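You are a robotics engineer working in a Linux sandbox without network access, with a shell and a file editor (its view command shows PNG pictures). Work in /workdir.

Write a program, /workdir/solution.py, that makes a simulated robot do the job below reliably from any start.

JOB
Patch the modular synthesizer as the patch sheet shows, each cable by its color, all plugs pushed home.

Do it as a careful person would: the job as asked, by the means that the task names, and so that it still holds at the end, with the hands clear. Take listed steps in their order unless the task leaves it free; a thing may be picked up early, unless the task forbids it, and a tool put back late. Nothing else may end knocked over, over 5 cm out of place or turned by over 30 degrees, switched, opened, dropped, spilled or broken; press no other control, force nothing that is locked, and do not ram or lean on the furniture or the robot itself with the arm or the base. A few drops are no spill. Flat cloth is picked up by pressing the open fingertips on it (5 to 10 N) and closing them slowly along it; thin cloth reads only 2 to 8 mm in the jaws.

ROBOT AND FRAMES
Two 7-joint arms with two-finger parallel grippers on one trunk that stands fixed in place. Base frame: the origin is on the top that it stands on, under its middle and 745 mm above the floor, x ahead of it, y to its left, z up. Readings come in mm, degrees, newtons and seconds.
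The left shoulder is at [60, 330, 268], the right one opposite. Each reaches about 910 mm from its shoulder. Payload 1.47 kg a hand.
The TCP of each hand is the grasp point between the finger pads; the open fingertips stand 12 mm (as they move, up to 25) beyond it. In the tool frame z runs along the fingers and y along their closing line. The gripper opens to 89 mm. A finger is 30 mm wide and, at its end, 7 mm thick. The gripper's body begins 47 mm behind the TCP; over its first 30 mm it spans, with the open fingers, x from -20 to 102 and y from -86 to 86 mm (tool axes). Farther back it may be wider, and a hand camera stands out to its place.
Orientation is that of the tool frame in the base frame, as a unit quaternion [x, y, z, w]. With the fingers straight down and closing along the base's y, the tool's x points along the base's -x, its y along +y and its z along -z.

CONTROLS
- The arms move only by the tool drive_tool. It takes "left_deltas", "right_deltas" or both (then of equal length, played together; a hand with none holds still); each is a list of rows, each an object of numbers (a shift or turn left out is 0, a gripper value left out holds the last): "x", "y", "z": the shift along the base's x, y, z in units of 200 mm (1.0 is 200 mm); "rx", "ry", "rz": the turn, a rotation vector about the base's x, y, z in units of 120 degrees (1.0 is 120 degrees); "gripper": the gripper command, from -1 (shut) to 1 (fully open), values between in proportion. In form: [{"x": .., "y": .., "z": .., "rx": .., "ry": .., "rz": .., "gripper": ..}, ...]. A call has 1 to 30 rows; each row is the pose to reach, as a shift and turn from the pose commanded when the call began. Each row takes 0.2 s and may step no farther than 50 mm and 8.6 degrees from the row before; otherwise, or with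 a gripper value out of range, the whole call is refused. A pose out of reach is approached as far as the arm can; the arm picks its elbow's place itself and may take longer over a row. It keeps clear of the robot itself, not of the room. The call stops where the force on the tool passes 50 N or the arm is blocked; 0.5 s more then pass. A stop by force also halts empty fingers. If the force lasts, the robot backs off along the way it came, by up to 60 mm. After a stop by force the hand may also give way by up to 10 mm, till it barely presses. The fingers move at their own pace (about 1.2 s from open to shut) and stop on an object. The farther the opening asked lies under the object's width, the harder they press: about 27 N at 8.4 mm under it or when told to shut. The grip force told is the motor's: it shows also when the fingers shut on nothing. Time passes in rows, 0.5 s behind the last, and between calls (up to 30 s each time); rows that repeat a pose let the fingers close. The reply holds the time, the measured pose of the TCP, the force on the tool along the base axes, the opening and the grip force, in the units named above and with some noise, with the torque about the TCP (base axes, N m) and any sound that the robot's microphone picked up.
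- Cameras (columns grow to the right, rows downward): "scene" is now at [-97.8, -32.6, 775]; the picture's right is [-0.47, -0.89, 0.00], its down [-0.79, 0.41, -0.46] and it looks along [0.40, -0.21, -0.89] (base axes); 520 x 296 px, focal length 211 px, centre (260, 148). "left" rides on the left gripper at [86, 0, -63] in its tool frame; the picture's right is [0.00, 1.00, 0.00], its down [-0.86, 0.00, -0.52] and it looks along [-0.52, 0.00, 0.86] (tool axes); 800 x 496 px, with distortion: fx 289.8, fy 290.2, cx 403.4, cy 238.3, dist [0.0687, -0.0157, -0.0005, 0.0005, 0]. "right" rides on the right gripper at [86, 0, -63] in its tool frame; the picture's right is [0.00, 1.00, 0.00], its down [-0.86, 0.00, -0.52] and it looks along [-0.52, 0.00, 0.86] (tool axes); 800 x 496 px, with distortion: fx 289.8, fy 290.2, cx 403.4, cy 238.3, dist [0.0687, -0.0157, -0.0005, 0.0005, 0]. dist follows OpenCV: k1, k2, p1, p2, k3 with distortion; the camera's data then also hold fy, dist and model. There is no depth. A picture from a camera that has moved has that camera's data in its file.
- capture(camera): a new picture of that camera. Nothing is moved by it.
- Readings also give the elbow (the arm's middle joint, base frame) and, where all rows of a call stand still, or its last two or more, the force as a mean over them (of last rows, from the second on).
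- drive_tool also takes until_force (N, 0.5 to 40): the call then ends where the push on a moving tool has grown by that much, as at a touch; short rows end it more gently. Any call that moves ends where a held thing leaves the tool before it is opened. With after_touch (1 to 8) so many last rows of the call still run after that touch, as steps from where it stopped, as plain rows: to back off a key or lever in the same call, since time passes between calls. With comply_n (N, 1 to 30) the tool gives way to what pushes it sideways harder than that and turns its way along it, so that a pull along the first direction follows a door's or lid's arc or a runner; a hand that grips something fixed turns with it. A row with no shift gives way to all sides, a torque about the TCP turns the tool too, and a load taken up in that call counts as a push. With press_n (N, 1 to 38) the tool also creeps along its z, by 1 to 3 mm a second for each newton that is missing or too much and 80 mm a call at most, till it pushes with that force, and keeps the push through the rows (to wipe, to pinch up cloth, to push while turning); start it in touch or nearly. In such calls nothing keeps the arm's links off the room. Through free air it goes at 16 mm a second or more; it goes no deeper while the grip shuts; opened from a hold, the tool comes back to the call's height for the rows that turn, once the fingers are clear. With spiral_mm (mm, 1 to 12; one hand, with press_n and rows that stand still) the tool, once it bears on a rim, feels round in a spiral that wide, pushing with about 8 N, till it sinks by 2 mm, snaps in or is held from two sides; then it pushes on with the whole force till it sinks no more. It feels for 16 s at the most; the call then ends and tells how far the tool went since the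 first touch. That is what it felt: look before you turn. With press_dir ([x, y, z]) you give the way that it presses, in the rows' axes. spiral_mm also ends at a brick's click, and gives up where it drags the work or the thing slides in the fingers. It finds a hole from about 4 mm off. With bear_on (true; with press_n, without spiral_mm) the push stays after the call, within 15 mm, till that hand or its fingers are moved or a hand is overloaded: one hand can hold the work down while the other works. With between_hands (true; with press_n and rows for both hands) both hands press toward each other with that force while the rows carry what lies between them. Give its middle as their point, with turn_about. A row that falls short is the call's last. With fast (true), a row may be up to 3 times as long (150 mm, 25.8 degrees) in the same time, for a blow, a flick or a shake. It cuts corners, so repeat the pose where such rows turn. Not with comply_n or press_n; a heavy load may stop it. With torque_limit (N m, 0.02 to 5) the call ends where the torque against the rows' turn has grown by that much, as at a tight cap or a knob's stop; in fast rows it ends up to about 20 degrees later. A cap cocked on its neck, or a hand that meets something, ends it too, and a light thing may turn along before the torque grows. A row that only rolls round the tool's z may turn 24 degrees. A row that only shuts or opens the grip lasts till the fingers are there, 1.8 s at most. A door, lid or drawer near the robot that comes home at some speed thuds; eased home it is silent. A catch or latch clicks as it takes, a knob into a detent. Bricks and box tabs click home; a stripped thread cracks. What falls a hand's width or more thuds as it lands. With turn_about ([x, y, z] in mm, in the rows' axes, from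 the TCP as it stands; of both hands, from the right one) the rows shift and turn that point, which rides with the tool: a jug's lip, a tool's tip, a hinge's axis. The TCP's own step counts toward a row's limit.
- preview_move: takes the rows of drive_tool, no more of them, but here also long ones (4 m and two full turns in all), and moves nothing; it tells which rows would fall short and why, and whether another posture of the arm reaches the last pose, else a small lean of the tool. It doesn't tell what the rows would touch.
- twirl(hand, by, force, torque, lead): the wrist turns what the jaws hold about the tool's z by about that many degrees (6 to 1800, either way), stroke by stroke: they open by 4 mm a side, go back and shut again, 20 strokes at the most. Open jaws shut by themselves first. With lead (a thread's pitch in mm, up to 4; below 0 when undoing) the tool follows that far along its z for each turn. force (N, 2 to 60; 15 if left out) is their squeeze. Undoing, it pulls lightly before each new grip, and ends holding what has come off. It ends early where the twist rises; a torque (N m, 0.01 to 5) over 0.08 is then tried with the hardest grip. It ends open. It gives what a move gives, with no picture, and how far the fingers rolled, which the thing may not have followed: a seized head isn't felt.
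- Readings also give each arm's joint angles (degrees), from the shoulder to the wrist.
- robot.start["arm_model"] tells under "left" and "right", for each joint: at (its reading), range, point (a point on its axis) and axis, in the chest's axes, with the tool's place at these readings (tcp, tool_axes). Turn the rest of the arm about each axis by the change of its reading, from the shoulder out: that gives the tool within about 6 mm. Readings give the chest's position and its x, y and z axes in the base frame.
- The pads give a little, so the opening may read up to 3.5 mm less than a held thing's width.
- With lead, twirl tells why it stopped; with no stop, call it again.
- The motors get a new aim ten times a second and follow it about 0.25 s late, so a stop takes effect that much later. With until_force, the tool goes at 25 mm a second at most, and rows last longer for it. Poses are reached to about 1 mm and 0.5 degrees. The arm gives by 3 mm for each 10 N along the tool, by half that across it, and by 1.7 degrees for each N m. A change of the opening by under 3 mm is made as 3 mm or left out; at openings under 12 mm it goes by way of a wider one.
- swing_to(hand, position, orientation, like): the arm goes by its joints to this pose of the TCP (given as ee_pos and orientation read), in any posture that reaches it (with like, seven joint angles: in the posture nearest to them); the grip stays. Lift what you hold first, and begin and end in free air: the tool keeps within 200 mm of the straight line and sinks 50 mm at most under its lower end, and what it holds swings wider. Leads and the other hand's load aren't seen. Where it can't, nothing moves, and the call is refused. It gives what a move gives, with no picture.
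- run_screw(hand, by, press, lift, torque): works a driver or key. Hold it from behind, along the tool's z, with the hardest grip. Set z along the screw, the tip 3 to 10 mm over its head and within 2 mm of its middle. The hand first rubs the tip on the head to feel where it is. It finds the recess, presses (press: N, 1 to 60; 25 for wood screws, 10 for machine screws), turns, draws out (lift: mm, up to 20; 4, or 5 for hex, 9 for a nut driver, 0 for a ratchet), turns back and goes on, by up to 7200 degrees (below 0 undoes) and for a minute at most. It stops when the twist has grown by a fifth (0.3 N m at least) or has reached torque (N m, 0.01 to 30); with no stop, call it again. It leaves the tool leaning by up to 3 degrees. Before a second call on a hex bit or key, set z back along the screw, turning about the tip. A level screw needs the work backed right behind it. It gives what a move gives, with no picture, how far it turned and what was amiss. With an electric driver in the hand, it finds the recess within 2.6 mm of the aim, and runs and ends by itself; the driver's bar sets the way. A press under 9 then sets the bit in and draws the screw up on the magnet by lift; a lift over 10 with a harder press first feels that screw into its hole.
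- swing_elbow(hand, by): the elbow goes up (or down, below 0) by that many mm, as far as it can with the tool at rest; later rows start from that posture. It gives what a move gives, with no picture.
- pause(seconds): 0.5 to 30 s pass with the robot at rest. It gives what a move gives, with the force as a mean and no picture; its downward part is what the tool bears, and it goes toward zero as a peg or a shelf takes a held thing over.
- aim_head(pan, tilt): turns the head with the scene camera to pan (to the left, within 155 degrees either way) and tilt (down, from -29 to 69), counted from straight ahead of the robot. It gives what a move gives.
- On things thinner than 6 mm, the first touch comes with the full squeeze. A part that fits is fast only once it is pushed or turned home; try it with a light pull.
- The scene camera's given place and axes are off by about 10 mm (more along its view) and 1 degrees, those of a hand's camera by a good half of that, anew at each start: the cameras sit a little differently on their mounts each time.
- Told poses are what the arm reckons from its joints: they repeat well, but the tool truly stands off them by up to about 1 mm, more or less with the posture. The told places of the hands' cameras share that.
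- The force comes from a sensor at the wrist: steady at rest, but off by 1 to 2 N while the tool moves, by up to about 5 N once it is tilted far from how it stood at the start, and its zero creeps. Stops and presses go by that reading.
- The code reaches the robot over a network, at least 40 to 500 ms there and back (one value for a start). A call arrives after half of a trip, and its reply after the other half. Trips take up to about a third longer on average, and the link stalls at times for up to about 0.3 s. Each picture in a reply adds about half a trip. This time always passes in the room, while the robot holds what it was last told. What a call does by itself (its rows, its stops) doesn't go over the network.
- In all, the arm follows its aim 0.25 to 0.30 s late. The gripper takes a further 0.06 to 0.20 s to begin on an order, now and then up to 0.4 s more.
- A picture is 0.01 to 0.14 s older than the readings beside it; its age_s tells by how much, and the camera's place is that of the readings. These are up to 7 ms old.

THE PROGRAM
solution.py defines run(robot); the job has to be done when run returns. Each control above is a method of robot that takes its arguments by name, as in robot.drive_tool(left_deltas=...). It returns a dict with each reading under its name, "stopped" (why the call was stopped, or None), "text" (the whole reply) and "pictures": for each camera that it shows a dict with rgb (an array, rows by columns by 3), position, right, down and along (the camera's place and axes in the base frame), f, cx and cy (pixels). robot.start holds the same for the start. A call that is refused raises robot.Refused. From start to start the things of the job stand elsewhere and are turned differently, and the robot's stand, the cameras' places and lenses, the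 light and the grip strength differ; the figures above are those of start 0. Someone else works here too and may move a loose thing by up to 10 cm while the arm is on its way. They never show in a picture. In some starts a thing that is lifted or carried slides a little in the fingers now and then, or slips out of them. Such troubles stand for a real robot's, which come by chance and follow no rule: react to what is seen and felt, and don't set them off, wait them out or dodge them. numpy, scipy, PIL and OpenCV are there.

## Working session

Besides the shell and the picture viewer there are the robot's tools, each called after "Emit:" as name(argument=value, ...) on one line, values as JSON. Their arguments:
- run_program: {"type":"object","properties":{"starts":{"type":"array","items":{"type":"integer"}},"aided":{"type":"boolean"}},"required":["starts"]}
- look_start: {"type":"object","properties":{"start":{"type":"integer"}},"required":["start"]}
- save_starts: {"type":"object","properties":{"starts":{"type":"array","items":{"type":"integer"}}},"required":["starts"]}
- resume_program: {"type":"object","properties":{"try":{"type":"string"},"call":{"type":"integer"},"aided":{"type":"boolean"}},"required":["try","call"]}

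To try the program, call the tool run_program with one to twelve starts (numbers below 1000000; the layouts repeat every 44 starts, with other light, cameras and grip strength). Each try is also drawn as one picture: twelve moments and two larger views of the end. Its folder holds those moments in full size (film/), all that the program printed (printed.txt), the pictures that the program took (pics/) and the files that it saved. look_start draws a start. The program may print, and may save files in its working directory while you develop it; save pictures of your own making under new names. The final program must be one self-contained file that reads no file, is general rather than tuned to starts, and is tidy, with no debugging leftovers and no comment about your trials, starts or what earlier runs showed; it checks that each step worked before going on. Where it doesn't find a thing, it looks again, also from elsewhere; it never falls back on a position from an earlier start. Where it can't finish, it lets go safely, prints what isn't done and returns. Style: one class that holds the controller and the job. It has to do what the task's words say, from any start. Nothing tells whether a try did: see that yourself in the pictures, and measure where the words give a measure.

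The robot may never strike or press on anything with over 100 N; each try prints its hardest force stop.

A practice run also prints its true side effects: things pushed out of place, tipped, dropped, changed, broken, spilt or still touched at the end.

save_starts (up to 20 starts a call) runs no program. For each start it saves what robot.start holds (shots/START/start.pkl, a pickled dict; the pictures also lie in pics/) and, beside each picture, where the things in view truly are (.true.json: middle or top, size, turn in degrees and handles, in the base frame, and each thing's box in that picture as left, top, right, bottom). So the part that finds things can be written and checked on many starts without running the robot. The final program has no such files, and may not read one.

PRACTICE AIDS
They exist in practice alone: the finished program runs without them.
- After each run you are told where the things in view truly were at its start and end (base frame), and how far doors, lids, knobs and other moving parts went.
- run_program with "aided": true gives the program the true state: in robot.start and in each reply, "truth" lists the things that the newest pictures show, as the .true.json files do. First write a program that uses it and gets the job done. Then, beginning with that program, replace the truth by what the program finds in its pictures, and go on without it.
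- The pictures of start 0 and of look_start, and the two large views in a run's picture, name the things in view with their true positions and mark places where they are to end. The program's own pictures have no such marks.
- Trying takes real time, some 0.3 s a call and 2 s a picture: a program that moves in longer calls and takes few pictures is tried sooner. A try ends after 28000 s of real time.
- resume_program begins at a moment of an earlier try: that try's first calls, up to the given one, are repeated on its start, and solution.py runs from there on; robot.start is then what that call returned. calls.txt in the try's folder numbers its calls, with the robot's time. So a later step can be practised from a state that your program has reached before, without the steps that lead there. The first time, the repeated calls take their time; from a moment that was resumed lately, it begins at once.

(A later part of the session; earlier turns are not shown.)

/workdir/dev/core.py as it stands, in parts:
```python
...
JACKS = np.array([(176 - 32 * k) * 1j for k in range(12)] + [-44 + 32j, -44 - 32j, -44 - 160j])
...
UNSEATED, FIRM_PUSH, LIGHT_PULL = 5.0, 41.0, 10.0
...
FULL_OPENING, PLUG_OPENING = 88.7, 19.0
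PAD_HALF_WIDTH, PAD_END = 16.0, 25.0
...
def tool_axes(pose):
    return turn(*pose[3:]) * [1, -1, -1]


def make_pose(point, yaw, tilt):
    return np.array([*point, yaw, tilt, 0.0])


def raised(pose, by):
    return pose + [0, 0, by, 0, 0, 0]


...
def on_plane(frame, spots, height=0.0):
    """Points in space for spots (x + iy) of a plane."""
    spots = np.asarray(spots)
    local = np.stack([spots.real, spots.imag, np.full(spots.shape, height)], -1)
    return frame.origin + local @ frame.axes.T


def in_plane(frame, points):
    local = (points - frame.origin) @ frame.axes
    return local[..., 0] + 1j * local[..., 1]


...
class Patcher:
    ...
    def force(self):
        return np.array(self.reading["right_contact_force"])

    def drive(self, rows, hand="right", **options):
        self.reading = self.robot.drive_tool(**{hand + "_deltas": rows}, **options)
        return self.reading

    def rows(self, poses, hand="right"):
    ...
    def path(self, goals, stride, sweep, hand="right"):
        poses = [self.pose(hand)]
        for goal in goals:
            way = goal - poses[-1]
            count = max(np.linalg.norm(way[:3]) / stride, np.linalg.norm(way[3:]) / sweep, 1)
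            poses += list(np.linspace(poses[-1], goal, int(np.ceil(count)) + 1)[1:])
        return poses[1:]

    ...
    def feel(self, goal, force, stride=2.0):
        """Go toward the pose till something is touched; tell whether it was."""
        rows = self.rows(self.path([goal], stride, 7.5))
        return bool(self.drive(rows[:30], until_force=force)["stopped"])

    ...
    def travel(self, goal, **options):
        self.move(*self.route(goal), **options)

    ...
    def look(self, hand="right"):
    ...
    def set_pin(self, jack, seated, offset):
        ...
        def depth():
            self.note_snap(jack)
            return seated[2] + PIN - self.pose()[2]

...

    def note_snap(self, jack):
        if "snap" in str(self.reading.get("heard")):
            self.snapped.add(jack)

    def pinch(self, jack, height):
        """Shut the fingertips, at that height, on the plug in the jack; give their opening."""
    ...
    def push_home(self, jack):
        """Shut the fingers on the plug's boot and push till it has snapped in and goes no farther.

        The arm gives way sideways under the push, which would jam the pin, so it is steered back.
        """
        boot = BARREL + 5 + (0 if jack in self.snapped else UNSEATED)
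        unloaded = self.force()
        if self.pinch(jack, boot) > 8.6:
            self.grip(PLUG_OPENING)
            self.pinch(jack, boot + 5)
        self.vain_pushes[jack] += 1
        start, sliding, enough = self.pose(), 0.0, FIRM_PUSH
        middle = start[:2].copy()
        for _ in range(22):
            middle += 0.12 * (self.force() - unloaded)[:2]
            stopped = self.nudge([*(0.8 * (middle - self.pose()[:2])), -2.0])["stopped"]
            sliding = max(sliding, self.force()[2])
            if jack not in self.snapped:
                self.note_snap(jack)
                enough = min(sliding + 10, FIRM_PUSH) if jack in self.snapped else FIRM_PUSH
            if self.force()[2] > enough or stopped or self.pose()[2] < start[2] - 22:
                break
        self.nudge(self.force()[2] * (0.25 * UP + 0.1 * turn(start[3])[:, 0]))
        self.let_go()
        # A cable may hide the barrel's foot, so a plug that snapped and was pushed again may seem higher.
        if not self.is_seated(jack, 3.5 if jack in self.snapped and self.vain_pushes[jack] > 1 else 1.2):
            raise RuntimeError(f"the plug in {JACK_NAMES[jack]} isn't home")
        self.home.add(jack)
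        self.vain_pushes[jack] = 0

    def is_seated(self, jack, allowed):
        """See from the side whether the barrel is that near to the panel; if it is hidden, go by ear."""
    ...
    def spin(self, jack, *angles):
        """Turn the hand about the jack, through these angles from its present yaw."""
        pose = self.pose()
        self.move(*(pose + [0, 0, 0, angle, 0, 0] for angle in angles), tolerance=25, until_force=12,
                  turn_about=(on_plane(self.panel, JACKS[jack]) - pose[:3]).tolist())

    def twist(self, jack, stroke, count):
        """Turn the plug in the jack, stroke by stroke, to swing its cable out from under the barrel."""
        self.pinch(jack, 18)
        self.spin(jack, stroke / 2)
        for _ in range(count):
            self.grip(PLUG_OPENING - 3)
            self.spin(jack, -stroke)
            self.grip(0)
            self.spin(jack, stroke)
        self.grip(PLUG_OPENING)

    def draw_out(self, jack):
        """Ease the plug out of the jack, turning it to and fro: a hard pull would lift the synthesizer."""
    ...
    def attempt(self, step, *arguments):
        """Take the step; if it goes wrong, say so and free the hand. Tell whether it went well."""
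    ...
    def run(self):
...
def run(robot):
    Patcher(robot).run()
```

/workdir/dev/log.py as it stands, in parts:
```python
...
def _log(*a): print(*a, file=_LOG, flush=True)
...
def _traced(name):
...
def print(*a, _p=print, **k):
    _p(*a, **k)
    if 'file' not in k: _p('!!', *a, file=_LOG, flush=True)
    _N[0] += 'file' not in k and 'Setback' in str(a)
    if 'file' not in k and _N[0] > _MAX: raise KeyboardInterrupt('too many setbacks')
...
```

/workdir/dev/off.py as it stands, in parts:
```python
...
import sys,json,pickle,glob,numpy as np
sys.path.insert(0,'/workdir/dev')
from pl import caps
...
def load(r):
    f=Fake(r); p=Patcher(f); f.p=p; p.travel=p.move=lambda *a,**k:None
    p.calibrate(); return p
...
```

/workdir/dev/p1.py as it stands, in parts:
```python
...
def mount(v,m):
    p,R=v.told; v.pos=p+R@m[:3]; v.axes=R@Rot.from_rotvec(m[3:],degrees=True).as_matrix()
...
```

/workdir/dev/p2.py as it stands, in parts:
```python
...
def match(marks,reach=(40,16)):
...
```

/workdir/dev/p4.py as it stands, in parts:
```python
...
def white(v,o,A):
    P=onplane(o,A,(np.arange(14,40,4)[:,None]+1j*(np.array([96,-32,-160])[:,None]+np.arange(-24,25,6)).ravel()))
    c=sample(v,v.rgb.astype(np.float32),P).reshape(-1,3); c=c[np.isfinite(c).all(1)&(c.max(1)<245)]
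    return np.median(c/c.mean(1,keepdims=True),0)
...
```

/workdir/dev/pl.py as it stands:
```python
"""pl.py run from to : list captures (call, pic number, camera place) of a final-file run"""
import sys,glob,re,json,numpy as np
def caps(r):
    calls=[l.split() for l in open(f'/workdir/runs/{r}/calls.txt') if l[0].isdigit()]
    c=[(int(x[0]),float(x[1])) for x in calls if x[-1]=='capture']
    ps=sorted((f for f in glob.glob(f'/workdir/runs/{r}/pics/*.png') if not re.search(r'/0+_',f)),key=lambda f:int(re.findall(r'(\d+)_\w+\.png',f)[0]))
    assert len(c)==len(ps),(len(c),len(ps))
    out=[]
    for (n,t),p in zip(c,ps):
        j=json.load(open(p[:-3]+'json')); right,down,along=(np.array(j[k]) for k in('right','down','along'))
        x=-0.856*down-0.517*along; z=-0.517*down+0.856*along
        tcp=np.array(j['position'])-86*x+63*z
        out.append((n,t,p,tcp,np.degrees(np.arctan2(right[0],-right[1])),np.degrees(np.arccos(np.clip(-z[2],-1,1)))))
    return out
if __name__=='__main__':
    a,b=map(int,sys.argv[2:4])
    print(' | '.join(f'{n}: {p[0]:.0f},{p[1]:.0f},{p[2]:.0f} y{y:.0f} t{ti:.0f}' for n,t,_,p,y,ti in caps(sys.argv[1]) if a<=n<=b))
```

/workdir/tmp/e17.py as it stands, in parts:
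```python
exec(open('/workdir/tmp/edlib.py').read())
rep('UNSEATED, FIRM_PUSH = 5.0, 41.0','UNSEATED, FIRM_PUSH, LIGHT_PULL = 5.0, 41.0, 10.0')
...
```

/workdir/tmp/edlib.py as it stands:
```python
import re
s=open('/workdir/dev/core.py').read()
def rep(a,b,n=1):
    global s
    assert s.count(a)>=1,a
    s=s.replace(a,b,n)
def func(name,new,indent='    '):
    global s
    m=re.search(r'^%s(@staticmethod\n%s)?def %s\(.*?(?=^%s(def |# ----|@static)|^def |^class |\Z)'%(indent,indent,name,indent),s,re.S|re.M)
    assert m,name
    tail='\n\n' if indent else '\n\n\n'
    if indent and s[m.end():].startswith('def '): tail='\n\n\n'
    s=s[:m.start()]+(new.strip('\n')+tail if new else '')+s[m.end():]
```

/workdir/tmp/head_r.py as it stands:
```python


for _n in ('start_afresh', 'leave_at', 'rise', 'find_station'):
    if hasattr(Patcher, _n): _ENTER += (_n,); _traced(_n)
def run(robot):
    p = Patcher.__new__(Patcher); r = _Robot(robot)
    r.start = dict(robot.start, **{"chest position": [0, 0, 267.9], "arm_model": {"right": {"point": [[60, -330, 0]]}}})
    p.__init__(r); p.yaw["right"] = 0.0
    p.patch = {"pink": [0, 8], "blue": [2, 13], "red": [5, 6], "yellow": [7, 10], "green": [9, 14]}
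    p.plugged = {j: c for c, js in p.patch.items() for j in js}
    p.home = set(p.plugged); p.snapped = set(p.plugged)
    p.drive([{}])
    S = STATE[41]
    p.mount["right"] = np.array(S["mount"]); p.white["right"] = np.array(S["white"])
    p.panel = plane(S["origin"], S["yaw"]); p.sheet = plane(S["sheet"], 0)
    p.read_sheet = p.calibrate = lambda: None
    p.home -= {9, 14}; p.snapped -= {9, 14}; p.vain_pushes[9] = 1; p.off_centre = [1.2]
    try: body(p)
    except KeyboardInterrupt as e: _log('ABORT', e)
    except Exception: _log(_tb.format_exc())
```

View /workdir/tmp/m.png

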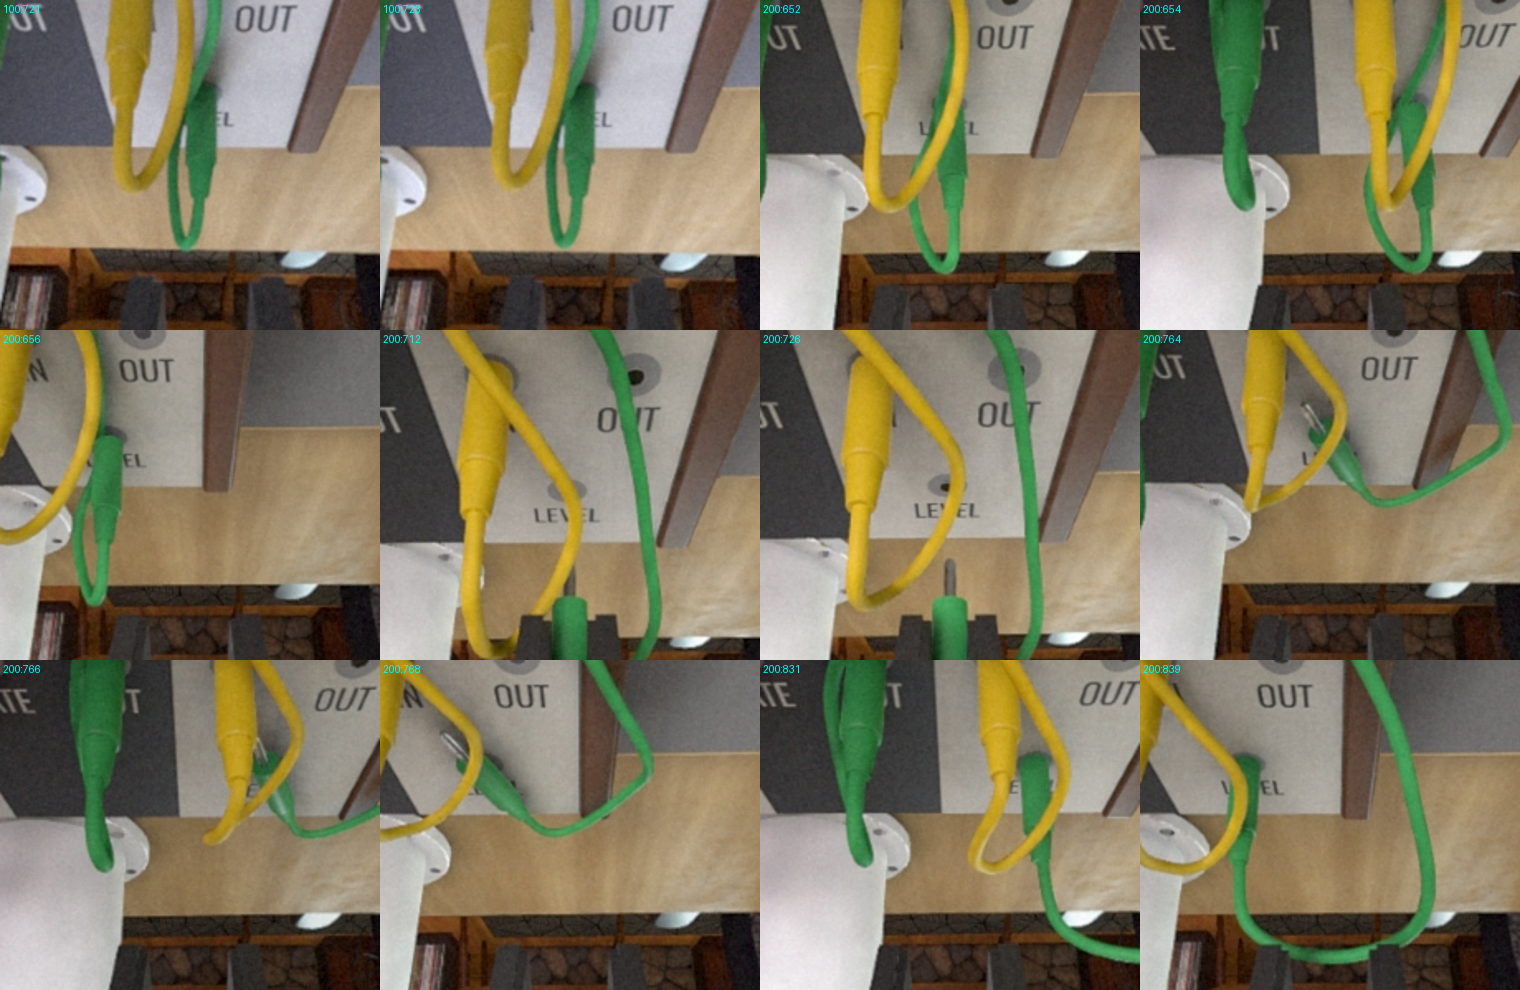

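```bash
cd /workdir; cmp solution.py dev/core_v15.py; ls runs/042_start100/pics | wc -l; python3 - <<'EOF'
import glob,re
tot=0; odd=[]
for f in sorted(glob.glob('/workdir/runs/*/log.txt')):
    r=f.split('/')[-2]
    if int(r[:3])<15: continue
    snapped=set(); cur=None; mode=None
    for l in open(f):
        m=re.match(r'> (push_home|set_pin|note_empty|inspect|draw_out) \((\d*)',l)
        if m:
            mode=m.group(1); cur=m.group(2)
            if mode=='note_empty': snapped.discard(cur)
        if l.startswith('   #') and 'snap' in l: snapped.add(cur)
        if l.startswith('< is_seated') and mode=='push_home':
            tot+=1
            ok='True' in l
            if ok!=(cur in snapped): odd.append((r,cur,'seated' if ok else 'not seated','snap' if cur in snapped else 'no snap'))
print(tot); [print(o) for o in odd]
EOF
sed -n '700,722p' runs/042_start100/calls.txt | awk '{printf "%s:%s:%s ",$1,$2,substr($4,1,1)}'; echo;  sed -n '630,682p' runs/042_start200/calls.txt | awk '{printf "%s:%s:%s ",$1,$2,substr($4,1,1)}'
```

```text
324
478
('020_start10', '7', 'not seated', 'snap')
('020_start10', '9', 'not seated', 'snap')
('021_start17', '0', 'not seated', 'snap')
('024_start28', '0', 'not seated', 'snap')
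('024_start30', '14', 'not seated', 'snap')
('025_start53', '0', 'not seated', 'snap')
('040_start41', '14', 'not seated', 'snap')
700:1366.7:d 701:1367.7:d 702:1369.3:d 703:1370.9:d 704:1372.4:d 705:1372.7:c 706:1374.5:d 707:1376.7:d 708:1379.4:d 709:1381.0:d 710:1382.7:d 711:1383.7:d 712:1384.7:d 713:1385.7:d 714:1386.7:d 715:1387.7:d 716:1388.7:d 717:1389.7:d 718:1391.5:d 719:1393.1:d 720:1395.4:d 721:1395.7:c 722:1397.7:d 
630:1094.9:c 631:1096.4:d 632:1098.5:d 633:1100.9:d 634:1102.4:d 635:1103.8:d 636:1104.5:d 637:1105.3:d 638:1106.1:d 639:1106.8:d 640:1107.6:d 641:1108.4:d 642:1109.1:d 643:1109.9:d 644:1110.7:d 645:1111.4:d 646:1112.2:d 647:1113.0:d 648:1113.7:d 649:1115.3:d 650:1116.7:d 651:1118.7:d 652:1118.7:c 653:1120.5:d 654:1120.5:c 655:1122.5:d 656:1122.6:c 657:1123.8:d 658:1124.6:d 659:1125.6:d 660:1127.5:d 661:1129.9:d 662:1131.4:d 663:1132.9:d 664:1133.7:d 665:1134.5:d 666:1135.2:d 667:1136.0:d 668:1136.8:d 669:1137.5:d 670:1138.3:d 671:1139.1:d 672:1139.9:d 673:1140.6:d 674:1141.4:d 675:1142.2:d 676:1142.9:d 677:1144.5:d 678:1145.9:d 679:1147.9:d 680:1147.9:c 681:1149.7:d 682:1149.7:c 
```

```bash
cd /workdir && cat > tmp/st.py <<'EOF'
import sys; sys.path.insert(0,'/workdir/dev')
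from off import *
S={}
for n,sheet in ((100,(576,-213,156)),(200,(580,-170,156))):
    p=load('042_start%d'%n)
    S[n]=dict(origin=p.panel.origin.tolist(),yaw=float(p.panel.yaw),mount=p.mount['right'].tolist(),white=[float(x) for x in p.white['right']],sheet=sheet)
open('/workdir/tmp/state_r2.py','w').write('\nSTATE = '+repr(S)+'\n')
EOF
python3 tmp/st.py; sed 's/S = STATE\[41\]/S = STATE[100 if p.reading["time_s"] > 1300 else 200]/' tmp/head_r.py > tmp/head_r2.py
cat > tmp/body_t.py <<'EOF'
_ENTER += ('twist',); _traced('twist')
def tell(p):
    p.look(); _log('  TRUTH', [(t['name'][:5], t['centre'], t['yaw'], t['tilt']) for t in p.robot.truth or [] if t['name'] in ('green synth plug', 'yellow synth plug')])
def body(p):
    if p.reading["time_s"] > 1300:
        p.travel(make_pose(on_plane(p.panel, JACKS[14] + 40 - 40j, 110), 0, 25)); tell(p); return
    p.home.add(9); p.snapped.add(9); p.vain_pushes[14] = 2; p.off_centre = []
    g = p.grip
    def grip(o, hand="right"):
        g(o, hand)
        if o: tell(p)
    p.grip = grip
    p.attempt(p.advance, "green")
EOF
cat dev/core.py dev/log.py tmp/state_r2.py tmp/head_r2.py tmp/body_t.py > solution.py; python3 -c "import ast;ast.parse(open('solution.py').read())"
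```

```text
(no output)
```

Emit:
resume_program(try="042_start100", call=759, aided=true)

```text
start 100: the program ran to its end; ended at 1462 s after 3 calls; force stops 0; side effects: none; picture: runs/043_start100/film.png
truly, at the start (base frame, mm): red synth cable middle [290.0, 3.0, 11.0]; red synth plug middle [180.0, 16.0, 14.0], turned -88.0 degrees; red synth plug middle [181.0, -18.0, 14.0], turned -88.0 degrees; yellow synth cable middle [308.0, -589.0, 11.0]; yellow synth plug middle [198.0, -576.0, 14.0], turned -88.0 degrees; yellow synth plug middle [199.0, -609.0, 14.0], turned -88.0 degrees; green synth cable middle [288.0, 71.0, 11.0]; green synth plug middle [178.0, 84.0, 14.0], turned -88.0 degrees; green synth plug middle [179.0, 50.0, 14.0], turned -88.0 degrees; blue synth cable middle [310.0, -657.0, 11.0]; blue synth plug middle [200.0, -643.0, 14.0], turned -88.0 degrees; blue synth plug middle [201.0, -677.0, 14.0], turned -88.0 degrees; pink synth cable middle [292.0, -66.0, 11.0]; pink synth plug middle [182.0, -52.0, 14.0], turned -88.0 degrees; pink synth plug middle [183.0, -86.0, 14.0], turned -88.0 degrees; patch sheet middle [576.0, -213.0, 133.0], turned -87.0 degrees
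truly, at the end (base frame, mm): red synth cable middle [270.0, -326.0, 84.0]; red synth plug middle [247.0, -345.0, 65.0], turned -83.0 degrees; red synth plug middle [246.0, -313.0, 65.0], turned 104.0 degrees; yellow synth cable middle [251.0, -424.0, 77.0]; yellow synth plug middle [248.0, -377.0, 65.0], turned -60.0 degrees; yellow synth plug middle [251.0, -473.0, 65.0], turned 107.0 degrees; green synth cable middle [252.0, -460.0, 74.0]; green synth plug middle [250.0, -441.0, 65.0], turned -61.0 degrees; green synth plug middle [208.0, -490.0, 65.0], turned 74.0 degrees; blue synth cable middle [244.0, -310.0, 79.0]; blue synth plug middle [204.0, -362.0, 65.0], turned 111.0 degrees; pink synth cable middle [226.0, -279.0, 98.0]; pink synth plug middle [241.0, -153.0, 65.0], turned 98.0 degrees; pink synth plug middle [249.0, -409.0, 65.0], turned -117.0 degrees; modular synthesizer middle [255.0, -329.0, 38.0], turned -88.0 degrees; synth kit board middle [279.0, -295.0, 5.0], turned -88.0 degrees
truly, parts that move: piano seventh octave g key slides from 0 (shut) to 10 (open) mm: -0 at the start, -0 to -0 on the way, -0 at the end
```

Emit:
resume_program(try="042_start200", call=684, aided=true)

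```text
start 200: the program ran to its end; ended at 1249 s after 86 calls; force stops 0; side effects: ms green cable is still touched; picture: runs/044_start200/film.png
truly, at the start (base frame, mm): red synth cable middle [319.0, 36.0, 11.0]; yellow synth cable middle [309.0, -557.0, 11.0]; yellow synth plug middle [200.0, -538.0, 14.0], turned -91.0 degrees; yellow synth plug middle [199.0, -571.0, 14.0], turned -91.0 degrees; green synth cable middle [320.0, 104.0, 11.0]; blue synth cable middle [307.0, -625.0, 11.0]; blue synth plug middle [199.0, -605.0, 14.0], turned -91.0 degrees; blue synth plug middle [198.0, -639.0, 14.0], turned -91.0 degrees; pink synth cable middle [318.0, -33.0, 11.0]; patch sheet middle [580.0, -170.0, 133.0], turned -90.0 degrees; synth kit board middle [294.0, -261.0, 5.0], turned -91.0 degrees; modular synthesizer middle [268.0, -294.0, 38.0], turned -91.0 degrees; yellow band t-shirt middle [312.0, 308.0, 35.0], its own corners (two of the hem, then the upper outer ends) [[354.0, 335.0, 1.0], [314.0, 298.0, 1.0], [199.0, 335.0, 1.0], [282.0, 344.0, 1.0]], the middle of its top edge [280.0, 329.0, 59.0], 16% lying open
truly, at the end (base frame, mm): red synth cable middle [283.0, -281.0, 88.0]; red synth plug middle [259.0, -309.0, 65.0], turned -91.0 degrees; yellow synth cable middle [257.0, -398.0, 82.0]; yellow synth plug middle [259.0, -341.0, 65.0], turned -82.0 degrees; yellow synth plug middle [257.0, -437.0, 65.0], turned 96.0 degrees; green synth cable middle [264.0, -442.0, 91.0]; green synth plug middle [257.0, -405.0, 65.0], turned -85.0 degrees; green synth plug middle [212.0, -453.0, 65.0], turned -137.0 degrees; blue synth cable middle [253.0, -232.0, 82.0]; blue synth plug middle [215.0, -324.0, 65.0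], turned -98.0 degrees; pink synth cable middle [244.0, -238.0, 99.0]; pink synth plug middle [258.0, -373.0, 65.0], turned -123.0 degrees; modular synthesizer middle [268.0, -293.0, 38.0], turned -91.0 degrees; synth kit board middle [293.0, -261.0, 5.0], turned -91.0 degrees; yellow band t-shirt middle [312.0, 308.0, 35.0], its own corners (two of the hem, then the upper outer ends) [[354.0, 335.0, 1.0], [314.0, 298.0, 1.0], [199.0, 335.0, 1.0], [282.0, 344.0, 1.0]], the middle of its top edge [280.0, 329.0, 59.0], 16% lying open; patch sheet middle [580.0, -170.0, 133.0], turned -90.0 degrees
truly, parts that move: piano seventh octave g key slides from 0 (shut) to 10 (open) mm: -0 at the start, -0 to -0 on the way, -0 at the end; piano seventh octave g sharp key slides from 0 (shut) to 10 (open) mm: -0 at the start, -0 to -0 on the way, -0 at the end; piano seventh octave f key slides from 0 (shut) to 10 (open) mm: -0 at the start, -0 to -0 on the way, -0 at the end; piano seventh octave f sharp key slides from 0 (shut) to 10 (open) mm: -0 at the start, -0 to -0 on the way, -0 at the end; piano seventh octave e key slides from 0 (shut) to 10 (open) mm: -0 at the start, -0 to -0 on the way, -0 at the end; piano seventh octave d key slides from 0 (shut) to 10 (open) mm: -0 at the start, -0 to -0 on the way, -0 at the end; piano seventh octave d sharp key slides from 0 (shut) to 10 (open) mm: -0 at the start, -0 to -0 on the way, -0 at the end
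```

```bash
cd /workdir; grep TRUTH runs/*3_start100/log.txt; R=$(ls runs | tail -1); sed 's/ q \[[^]]*\]//; s/{.until_force.: 12.*}//; s/(.yello[^)]*), //g' runs/$R/log.txt | grep -v PIC | cut -c1-150
```

```text
  TRUTH [('yello', [248.0, -377.0, 65.0], -60.0, 0), ('yello', [251.0, -473.0, 65.0], 107.0, 0), ('green', [250.0, -441.0, 65.0], -61.0, 0), ('green', [208.0, -490.0, 65.0], 74.0, 1)]
   #1 t1152 r1 [ 235.8 -481.3  150.5] [-0.6 34.8  0.1] F [-0.5  0.9  0.3] o 19.2   
> advance (green)
> start_afresh (14)
> draw_out (14)
   #2 t1154 r1 [ 235.8 -481.3  150.5] [-0.6 34.8  0.1] F [-0.6  1.   0.4] o 24.3   
  TRUTH [('green', [258.0, -405.0, 65.0], -83.0, 0), ('green', [213.0, -453.0, 68.0], 69.0, 2)]
   #4 t1156 r8 [ 241.9 -469.8  137.8] [-31.3  28.2  -0.3] F [-0.6  0.7  0.4] o 24.3   
   #5 t1158 r5 [ 240.2 -469.7   93. ] [-30.6  27.9   0.3] F [-0.7  0.8  1. ] o 24.3 {'until_force': 6}  
   #6 t1160 r4 [ 222.8 -458.8   93.6] [-30.6  27.8   0.3] F [0.6 0.4 0.7] o 24.3 {'until_force': 6}  
   #7 t1161 r1 [ 222.7 -458.3   93.7] [-31.1  28.   -0.3] F [0.4 0.2 0.7] o 9.7   
   #8 t1162 r1 [ 222.6 -458.3   93.8] [-31.2  27.9  -0.3] F [ 0.6  0.1 -2.7] o 9.7   
   #9 t1162 r1 [ 222.5 -458.3   94. ] [-31.3  27.8  -0.3] F [ 1.4 -0.2 -6.5] o 9.7   
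   #10 t1163 r1 [ 222.1 -457.9   94.2] [-31.1  27.7  -0.3] F [  2.3  -0.2 -12.8] o 9.7   
   #11 t1166 r8 [ 221.8 -458.2   96. ] [-31.1  27.9   0.1] F [ 1.1  1.7 -7.2] o 9.7   
   #12 t1166 r1 [ 221.7 -458.1   96.3] [-31.2  27.7   0.1] F [  1.5   0.1 -10. ] o 9.7   
   #13 t1168 r8 [ 222.  -458.2   99.1] [-31.   28.2  -0. ] F [-0.7  1.8  0.6] o 9.7   
   #14 t1169 r1 [ 221.9 -458.1   99.4] [-31.   28.    0.1] F [ 0.7  0.5 -5.8] o 9.7   
   #15 t1170 r1 [ 222.  -458.2  102.1] [-31.   28.1  -0.1] F [ 0.   0.6 -1.6] o 9.7   
   #16 t1171 r1 [ 221.9 -458.3  104.4] [-31.   28.1  -0.1] F [-0.1  0.6 -0.3] o 9.7   
   #17 t1172 r1 [ 222.2 -458.1  105.3] [-31.   28.2  -0.1] F [-0.4  0.5 -0.2] o 9.7   
   #18 t1172 r1 [ 222.1 -458.5  107. ] [-31.   28.1  -0.1] F [-0.3  0.8 -0.1] o 9.7   
   #19 t1173 r1 [ 222.4 -458.3  108. ] [-31.   28.1  -0.1] F [-0.4  0.6 -0.4] o 9.7   
   #20 t1174 r4 [ 222.5 -458.2  124. ] [-31.   28.1  -0.1] F [ 0.1  0.6 -0.6] o 9.7 {'until_force': 7}  
> note_empty (14)
> plug_in (14)
   #21 t1176 r5 [ 223.6 -472.6  158.2] [-0.9 18.1 -0. ] F [-0.7  1.   0. ] o 9.2   
   #23 t1177 r1 [ 223.5 -462.1  147.1] [-0.9 12.1  0.3] F [-1.   0.9  0.2] o 9.2   
   #25 t1178 r2 [ 223.8 -445.1  137. ] [-1.1 23.5 -0.4] F [-0.6  0.7  0.4] o 9.2   
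   #27 t1179 r1 [ 224.8 -452.7  126.6] [-0.9 30.4  0.2] F [-0.5  1.5  0.2] o 9.2   
< see_held {colour=green front=[ 211.2 -452.3   91.1] axis=[-0.04, 0.004, -0.999] quality=-0.10} raw lean -2,-1 y -0.2
  truth [([257.0, -405.0, 65.0], -84.0, 0), ([213.0, -452.0, 101.0], 98.0, 2)]
< aim [ 211.8 -452.3   55.2]
< cover (62, 37)
> rake (14, [ 211.8 -452.3   55.2], -0.98)
   #29 t1181 r3 [ 226.8 -460.5  111.9] [-1.  27.9 -0.1] F [-0.3  0.7  1. ] o 9.2   
   #30 t1183 r7 [ 226.9 -460.7  105. ] [-1.  28.  -0.3] F [-0.4  0.9  0.9] o 9.2 {'until_force': 2.5} STOP 7 the force on the tool changed by as much 
   #31 t1184 r1 [ 226.7 -461.6  106. ] [-1.4 28.2 -0.1] F [0.  0.3 0.4] o 9.2   
   #32 t1187 r11 [ 223.2 -441.6  106.2] [-0.9 28.4 -0. ] F [-0.2  0.5  0.3] o 9.2 {'until_force': 3.0}  
   #33 t1191 r18 [ 220.7 -407.1  107. ] [-0.9 28.   0.4] F [ 0.6 -1.5  0.6] o 9.2 {'until_force': 3.0}  
   #34 t1192 r3 [ 219.7 -405.8  128.2] [-1.  27.5  0.1] F [ 0.4 -0.6 -0.5] o 9.2   
   #35 t1193 r3 [ 224.4 -433.4  160.9] [-0.5 18.1  0. ] F [-1.3  0.3  0.1] o 9.2   
   #37 t1194 r1 [ 224.1 -442.4  150.1] [-1.3 11.9 -0.3] F [-0.8  0.8  0.3] o 9.2   
   #39 t1195 r2 [ 223.5 -461.2  138.6] [-0.9 24.1  0. ] F [-0.6  0.8  0.7] o 9.2   
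   #41 t1196 r1 [ 224.1 -452.5  129.3] [-1.  29.8 -0. ] F [-0.4  0.9  0.2] o 9.2   
< see_held {colour=green front=[ 210.9 -452.3   93.6] axis=[-0.03, 0.0, -1.0] quality=-0.10} raw lean -2,-1 y -0.1
  truth [([257.0, -405.0, 65.0], -84.0, 0), ([213.0, -452.0, 104.0], 98.0, 2)]
< aim [ 211.  -452.1   55.2]
< cover (0, 0)
> set_pin (14, [ 223.2 -452.5   91.2   -1.    28.1    0. ], 0)
   #43 t1198 r3 [ 223.2 -452.3  109.1] [-0.8 28.4  0.2] F [-0.7  1.1  0.1] o 9.2   
   #44 t1201 r19 [ 223.7 -452.8  100.9] [-0.8 28.4  0.2] F [-0.5  0.6  0.7] o 9.2 {'until_force': 5.0} STOP 10 the force on the tool changed by as muc
   #45 t1210 r3 [ 224.5 -453.9   96. ] [-0.1 29.7  0.9] F [-0.3  1.8  1.4] o 9.7 {'press_n': 7, 'press_dir': [0, 0, -1], 'spiral_mm': 3.5} STOP 3 it s
   #46 t1211 r1 [ 224.5 -453.9   96. ] [ 0.  29.7  1. ] F [-0.6  2.6  1.2] o 9.7   
   #47 t1212 r1 [ 224.3 -452.8   96. ] [-0.2 29.7  0.5] F [-1.5 -2.2  0.5] o 9.7   
   #48 t1213 r1 [ 224.6 -453.9   95.8] [ 0.1 29.7  1.5] F [0.8 7.7 1.2] o 9.7   
   #49 t1213 r1 [ 224.6 -453.5   95.8] [ 0.  29.7  1. ] F [-0.3  2.4  0.5] o 9.7   
< set_pin True
   #50 t1215 r1 [ 224.6 -453.6   95.8] [ 0.  29.7  1. ] F [-0.5  0.9  0.3] o 19.2   
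  TRUTH [('green', [257.0, -405.0, 65.0], -85.0, 0), ('green', [213.0, -453.0, 71.0], 99.0, 2)]
> twist (14, 50, 2)
   #52 t1215 r1 [ 223.3 -453.1   94.9] [-0.9 28.   0. ] F [-0.6  0.8  0.6] o 19.2 {'until_force': 6}  
   #53 t1217 r1 [ 223.4 -453.1   95. ] [-0.9 28.   0. ] F [-0.7  1.   0.6] o 9.7   
   #54 t1218 r4 [ 222.5 -448.5   95.2] [24.  27.9 -0.1] F [-1.6  2.2  1.3] o 9.7   
   #55 t1219 r1 [ 222.6 -448.4   95.1] [23.9 28.1 -0.2] F [-0.7  1.1  0.4] o 16.5   
  TRUTH [('green', [257.0, -405.0, 65.0], -85.0, 0), ('green', [213.0, -452.0, 71.0], 124.0, 1)]
   #57 t1221 r7 [ 222.1 -457.6   95.1] [-26.1  28.2  -0.5] F [-0.5  1.   0.4] o 16.5   
   #58 t1223 r1 [ 222.2 -457.5   95.1] [-26.1  28.1  -0.3] F [-0.3  1.6  0.5] o 9.7   
   #59 t1224 r7 [ 222.2 -448.1   95.2] [24.1 27.9 -0.6] F [ 1.3 -0.3  0.7] o 9.7   
   #60 t1226 r1 [ 222.3 -448.2   95.1] [23.9 28.1 -0.2] F [-0.7  1.   0.4] o 16.5   
  TRUTH [('green', [257.0, -405.0, 65.0], -85.0, 0), ('green', [213.0, -452.0, 71.0], 174.0, 1)]
   #62 t1228 r7 [ 221.7 -457.7   95. ] [-26.5  28.2  -0.5] F [-0.6  1.   0.2] o 16.5   
   #63 t1229 r1 [ 221.7 -457.2   95.7] [-26.3  28.3  -0.1] F [0.  2.6 2. ] o 9.7   
   #64 t1231 r7 [ 221.9 -448.2   95.9] [23.8 28.  -0.4] F [-0.8  0.7  0.8] o 9.7   
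   #65 t1232 r1 [ 221.9 -448.3   95.9] [23.7 28.  -0.4] F [-0.9  1.   0.4] o 19.2   
  TRUTH [('green', [257.0, -405.0, 65.0], -85.0, 0), ('green', [212.0, -453.0, 71.0], -136.0, 1)]
> push_home (14)
   #67 t1234 r4 [ 223.5 -452.7  112. ] [-0.9 27.9  0.5] F [-0.5  1.7 -2. ] o 19.2 {'until_force': 6}  
   #68 t1235 r1 [ 223.4 -452.5  112.5] [-0.4 27.8  0.4] F [-0.6  1.4  0.1] o 6.5   
   #69 t1236 r1 [ 223.5 -452.6  112.4] [-0.5 28.   0.3] F [-1.4  1.5  3.1] o 6.5   
   #70 t1236 r1 [ 224.2 -452.8  112.3] [-0.5 28.1  0.3] F [-1.7  1.6  9.1] o 6.5   
   #71 t1237 r1 [ 224.4 -452.8  111.4] [-0.5 28.1  0.2] F [-2.   0.9 13.6] o 6.5   
   #72 t1238 r1 [ 224.5 -452.7  110.9] [-0.4 28.   0.1] F [-1.5  0.4 17. ] o 6.5   
   #73 t1239 r1 [ 224.1 -452.9  110.3] [-0.5 27.9  0.2] F [-0.7  1.6 19.7] o 6.5   
   #74 t1239 r1 [ 223.5 -452.1  107.6] [-0.6 27.8  0.1] F [ 0.3  0.5 17.6] o 6.5   
   #75 t1240 r1 [ 223.7 -452.3  106.1] [-0.5 27.9  0.2] F [ 0.2  1.3 19.7] o 6.5   snap
   #76 t1241 r1 [ 223.7 -452.4  106. ] [-0.5 27.9  0.2] F [ 0.   1.7 24.2] o 6.5   
   #77 t1242 r1 [ 224.2 -452.7  105.7] [-0.4 28.   0.1] F [-1.1  1.8 28.9] o 6.5   
   #78 t1242 r1 [ 224.7 -452.7  104. ] [-0.5 27.8  0. ] F [ 0.8  0.5 29.5] o 6.8   
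   #79 t1243 r1 [ 224.6 -452.6  102.9] [-0.9 27.9 -0.2] F [ 2.7 -0.6 29.1] o 7.3   
   #80 t1244 r1 [ 224.6 -452.6  101.3] [-1.  28.1 -0.1] F [ 1.2 -0.1 33.7] o 7.6   
   #81 t1245 r1 [ 224.4 -452.2  101.5] [-1.  27.8 -0.4] F [ 2.2 -4.7  8.8] o 7.6   
   #82 t1246 r1 [ 224.2 -452.1  101.4] [-1.  27.8 -0.2] F [-0.5  1.4 -0.2] o 19.2   
  TRUTH [('green', [257.0, -405.0, 65.0], -85.0, 0), ('green', [212.0, -453.0, 65.0], -137.0, 1)]
   #84 t1248 r4 [ 232.  -449.5  148.8] [-0.6 27.9  0.4] F [-0.8  0.8 -1.4] o 19.2   
   #85 t1249 r3 [ 236.6 -453.3  150.6] [-0.8 35.4  0.1] F [-0.7  0.8  0.1] o 19.2   
< aim [ 211.1 -451.9   55.2]
  fit {colour=green front=[ 211.8 -452.2   55.7] axis=[-0.0, 0.002, -1.0] views=1 quality=0.93510365}
< is_seated True
  truth [([257.0, -405.0, 65.0], -85.0, 0), ([212.0, -453.0, 65.0], -137.0, 1)]
```

```bash
cd /workdir && cp dev/core_v15.py solution.py && python3 - <<'EOF'
import glob,re,collections
where=collections.Counter(); sounds=collections.Counter(); F=[]
for f in sorted(glob.glob('/workdir/runs/*/log.txt')):
    r=f.split('/')[-2]
    if int(r[:3])<15: continue
    L=open(f).read().split('\n'); mode=None
    for i,l in enumerate(L):
        m=re.match(r'> (\w+)',l)
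        if m: mode=m.group(1)
        if l.startswith('   #') and 'snap' in l:
            fz=lambda x: float(re.search(r'F \[(.*?)\]',x).group(1).split()[2])
            kind='rising' if ' F ' in L[i+1] and fz(L[i+1])>fz(l)-3 else 'last'
            where[mode,kind,'spiral' if 'spiral' in l else '']+=1; F.append(fz(l))
            if mode!='push_home' or kind=='last' or fz(l)<6: print(r,mode,re.sub(r' q \[.*?\]','',l)[:170])
print(where); import numpy as np; print(np.percentile(F,[0,5,50,95,100]))
EOF
```

```text
015_start0 push_home    #94 t190 r1 [ 262.2 -189.5  104.5] [ 1.8 27.9  0.2] F [-0.9 -1.  21.8] o 6.8   snap
015_start0 push_home    #111 t209 r1 [ 221.6 -334.2  107.8] [ 1.7 28.1 -0.2] F [-2.2 -2.8 22.7] o 6.0   snap
015_start0 push_home    #212 t397 r1 [ 264.6 -285.4  105.1] [ 1.9 28.   0.1] F [-1.3 -1.2 21.9] o 6.5   snap
015_start2 push_home    #116 t220 r1 [ 208.1 -341.3  106.4] [-2.5 28.1 -0.2] F [-2.1 -0.2 23. ] o 6.0   snap
015_start2 push_home    #207 t386 r1 [ 252.2 -327.1  105. ] [-1.9 28.2  0.3] F [-2.8  1.9 24.7] o 6.8   snap
015_start3 push_home    #107 t230 r1 [ 274.5 -198.4  101.6] [-1.3 28.   0.4] F [-1.5 -0.4 24.8] o 7.6   snap
015_start3 push_home    #239 t518 r1 [ 270.8 -326.8  106.8] [-1.  28.1  0.2] F [-4.5 -0.3 25.2] o 6.5   snap
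015_start5 push_home    #577 t1193 r1 [ 279.  -320.4  103. ] [ 4.6 27.7 -0.2] F [-0.9  0.4 20.5] o 7.3   snap
016_start0 push_home    #134 t231 r1 [ 261.8 -189.5  101.8] [ 2.  28.1  0.3] F [-1.6 -2.1 23.9] o 7.1   snap
016_start2 push_home    #108 t208 r1 [ 207.4 -341.7  105.7] [-1.9 28.6  0.1] F [-1.6  1.1 21.4] o 6.5   snap
016_start2 push_home    #304 t576 r1 [ 248.1 -455.3  106.8] [-1.8 27.8  0. ] F [-0.7  1.8 20.6] o 6.0   snap
016_start3 push_home    #91 t210 r1 [ 275.  -198.3  107.9] [-1.  28.2  0.1] F [-2.2 -0.9 20.7] o 6.1   snap
016_start5 push_home    #510 t977 r1 [ 282.2 -352.8  103.2] [ 4.4 28.3  0. ] F [-2.1 -0.4 34. ] o 7.7   snap
017_start12 set_pin    #53 t122 r3 [ 225.1 -360.3   83.7] [ 2.3 30.8 -1.3] F [-0.2 -0.3  0.5] o 9.6 {'press_n': 9, 'press_dir': [0, 0, -1], 'spiral_mm': 4.5} STOP 3 it sank and bears again, 
021_start17 push_home    #769 t1406 r1 [ 275.8 -127.1   89.1] [ 1.4 27.7  0.3] F [ 3.1  1.9 19.7] o 9.5   snap
023_start16 push_home    #625 t1124 r1 [ 225.  -501.8  108.3] [-28.2  27.6   0.4] F [0.5 0.9 5.7] o 6.1   snap
024_start30 set_pin    #57 t127 r3 [ 229.9 -322.5   84.2] [ 1.7 30.8 -1.4] F [ 0.5 -0.2  0.4] o 9.5 {'press_n': 7, 'press_dir': [0, 0, -1], 'spiral_mm': 3.5} STOP 3 it sank and bears again, 
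025_start63 push_home    #263 t467 r1 [ 262.1 -309.1  108.2] [ 2.5 27.8  0. ] F [ 1.  -1.3  5.9] o 6.0   snap
031_start52 push_home    #620 t1093 r1 [ 204.4 -461.3  107.5] [-30.7  27.9   0.4] F [-0.5  0.1  5.5] o 6.0   snap
Counter({('push_home', 'rising', ''): 453, ('push_home', 'last', ''): 14, ('set_pin', 'rising', 'spiral'): 2})
[ 0.4   8.24 14.8  24.8  34.  ]
```

```bash
cd /workdir && cat > tmp/e18.py <<'EOF'
exec(open('/workdir/tmp/edlib.py').read())
rep('''        self.reading = self.robot.drive_tool(**{hand + "_deltas": rows}, **options)
        return self.reading
''','''        """Drive the hand; a snap that is heard meanwhile comes from the jack under the fingertips."""
        self.reading = self.robot.drive_tool(**{hand + "_deltas": rows}, **options)
        if self.panel and "snap" in str(self.reading.get("heard")):
            pose = self.pose()
            tips = in_plane(self.panel, pose[:3] + PAD_END * tool_axes(pose)[:, 2])
            self.snapped.add(int(abs(JACKS - tips).argmin()))
        return self.reading
''')
rep('''            self.note_snap(jack)
            return seated[2]''','''            return seated[2]''')
rep('''    def note_snap(self, jack):
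        if "snap" in str(self.reading.get("heard")):
            self.snapped.add(jack)

''','')
rep('''            middle += 0.12 * (self.force() - unloaded)[:2]
''','''            was_loose = jack not in self.snapped
            middle += 0.12 * (self.force() - unloaded)[:2]
''')
rep('''            if jack not in self.snapped:
                self.note_snap(jack)
                enough = min(sliding + 10, FIRM_PUSH) if jack in self.snapped else FIRM_PUSH
''','''            if was_loose and jack in self.snapped:
                enough = min(sliding + 10, FIRM_PUSH)
''')
rep('''        # A cable may hide the barrel's foot, so a plug that snapped and was pushed again may seem higher.
        if not self.is_seated(jack, 3.5 if jack in self.snapped and self.vain_pushes[jack] > 1 else 1.2):
            raise''','''        # A cable at the barrel's foot can mislead the eye either way, so the snap counts too.
        if jack in self.snapped:
            is_home = self.is_seated(jack, 3.5 if self.vain_pushes[jack] > 1 else 1.2)
        else:
            is_home = self.fresh_starts[jack] > 2 and self.is_seated(jack, 1.2)
        if not is_home:
            raise''')
rep('''            self.spin(jack, stroke)
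        self.grip(PLUG_OPENING)
''','''            self.spin(jack, stroke)
        self.feel(raised(self.pose(), -8), 12.0, stride=1.0)
        self.grip(PLUG_OPENING)
''')
open('/workdir/dev/core.py','w').write(s)
EOF
python3 tmp/e18.py; grep -n 'note_snap' dev/core.py; diff dev/core_v15.py dev/core.py | grep -c '^[<>]'
cat > tmp/body_t.py <<'EOF'
_ENTER += ('twist',); _traced('twist')
def body(p):
    p.home.add(9); p.snapped.add(9); p.vain_pushes[9] = 0; p.vain_pushes[14] = 1; p.off_centre = [0.0]
    p.run()
EOF
cat dev/core.py dev/log.py tmp/state_r2.py tmp/head_r2.py tmp/body_t.py > solution.py; python3 -c "import ast;ast.parse(open('solution.py').read())"
```

```text
25
```

Emit:
resume_program(try="042_start200", call=684)

```text
start 200: the program ran to its end; ended at 1314 s after 143 calls; force stops 0; side effects: none; picture: runs/045_start200/film.png
truly, at the start (base frame, mm): red synth cable middle [319.0, 36.0, 11.0]; yellow synth cable middle [309.0, -557.0, 11.0]; yellow synth plug middle [200.0, -538.0, 14.0], turned -91.0 degrees; yellow synth plug middle [199.0, -571.0, 14.0], turned -91.0 degrees; green synth cable middle [320.0, 104.0, 11.0]; blue synth cable middle [307.0, -625.0, 11.0]; blue synth plug middle [199.0, -605.0, 14.0], turned -91.0 degrees; blue synth plug middle [198.0, -639.0, 14.0], turned -91.0 degrees; pink synth cable middle [318.0, -33.0, 11.0]; patch sheet middle [580.0, -170.0, 133.0], turned -90.0 degrees; synth kit board middle [294.0, -261.0, 5.0], turned -91.0 degrees; modular synthesizer middle [268.0, -294.0, 38.0], turned -91.0 degrees; yellow band t-shirt middle [312.0, 308.0, 35.0], its own corners (two of the hem, then the upper outer ends) [[354.0, 335.0, 1.0], [314.0, 298.0, 1.0], [199.0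, 335.0, 1.0], [282.0, 344.0, 1.0]], the middle of its top edge [280.0, 329.0, 59.0], 16% lying open
truly, at the end (base frame, mm): red synth cable middle [283.0, -280.0, 88.0]; red synth plug middle [259.0, -309.0, 65.0], turned -91.0 degrees; red synth plug middle [260.0, -277.0, 65.0], turned 103.0 degrees; yellow synth cable middle [257.0, -398.0, 81.0]; yellow synth plug middle [259.0, -341.0, 65.0], turned -82.0 degrees; yellow synth plug middle [257.0, -437.0, 65.0], turned 96.0 degrees; green synth cable middle [264.0, -443.0, 92.0]; green synth plug middle [258.0, -405.0, 65.0], turned -85.0 degrees; green synth plug middle [212.0, -453.0, 65.0], turned -136.0 degrees; blue synth cable middle [253.0, -232.0, 82.0]; blue synth plug middle [215.0, -324.0, 65.0], turned -98.0 degrees; blue synth plug middle [262.0, -181.0, 65.0], turned 73.0 degrees; pink synth cable middle [244.0, -238.0, 100.0]; pink synth plug middle [263.0, -117.0, 65.0], turned 78.0 degrees; pink synth plug middle [258.0, -373.0, 65.0], turned -123.0 degrees; synth kit board middle [293.0, -261.0, 5.0], turned -91.0 degrees
truly, parts that move: piano seventh octave b key slides from 0 (shut) to 10 (open) mm: -0 at the start, -0 to -0 on the way, -0 at the end
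Setback: the plug in AMPLIFIER LEVEL isn't home.
All cables are patched and pushed home.
```

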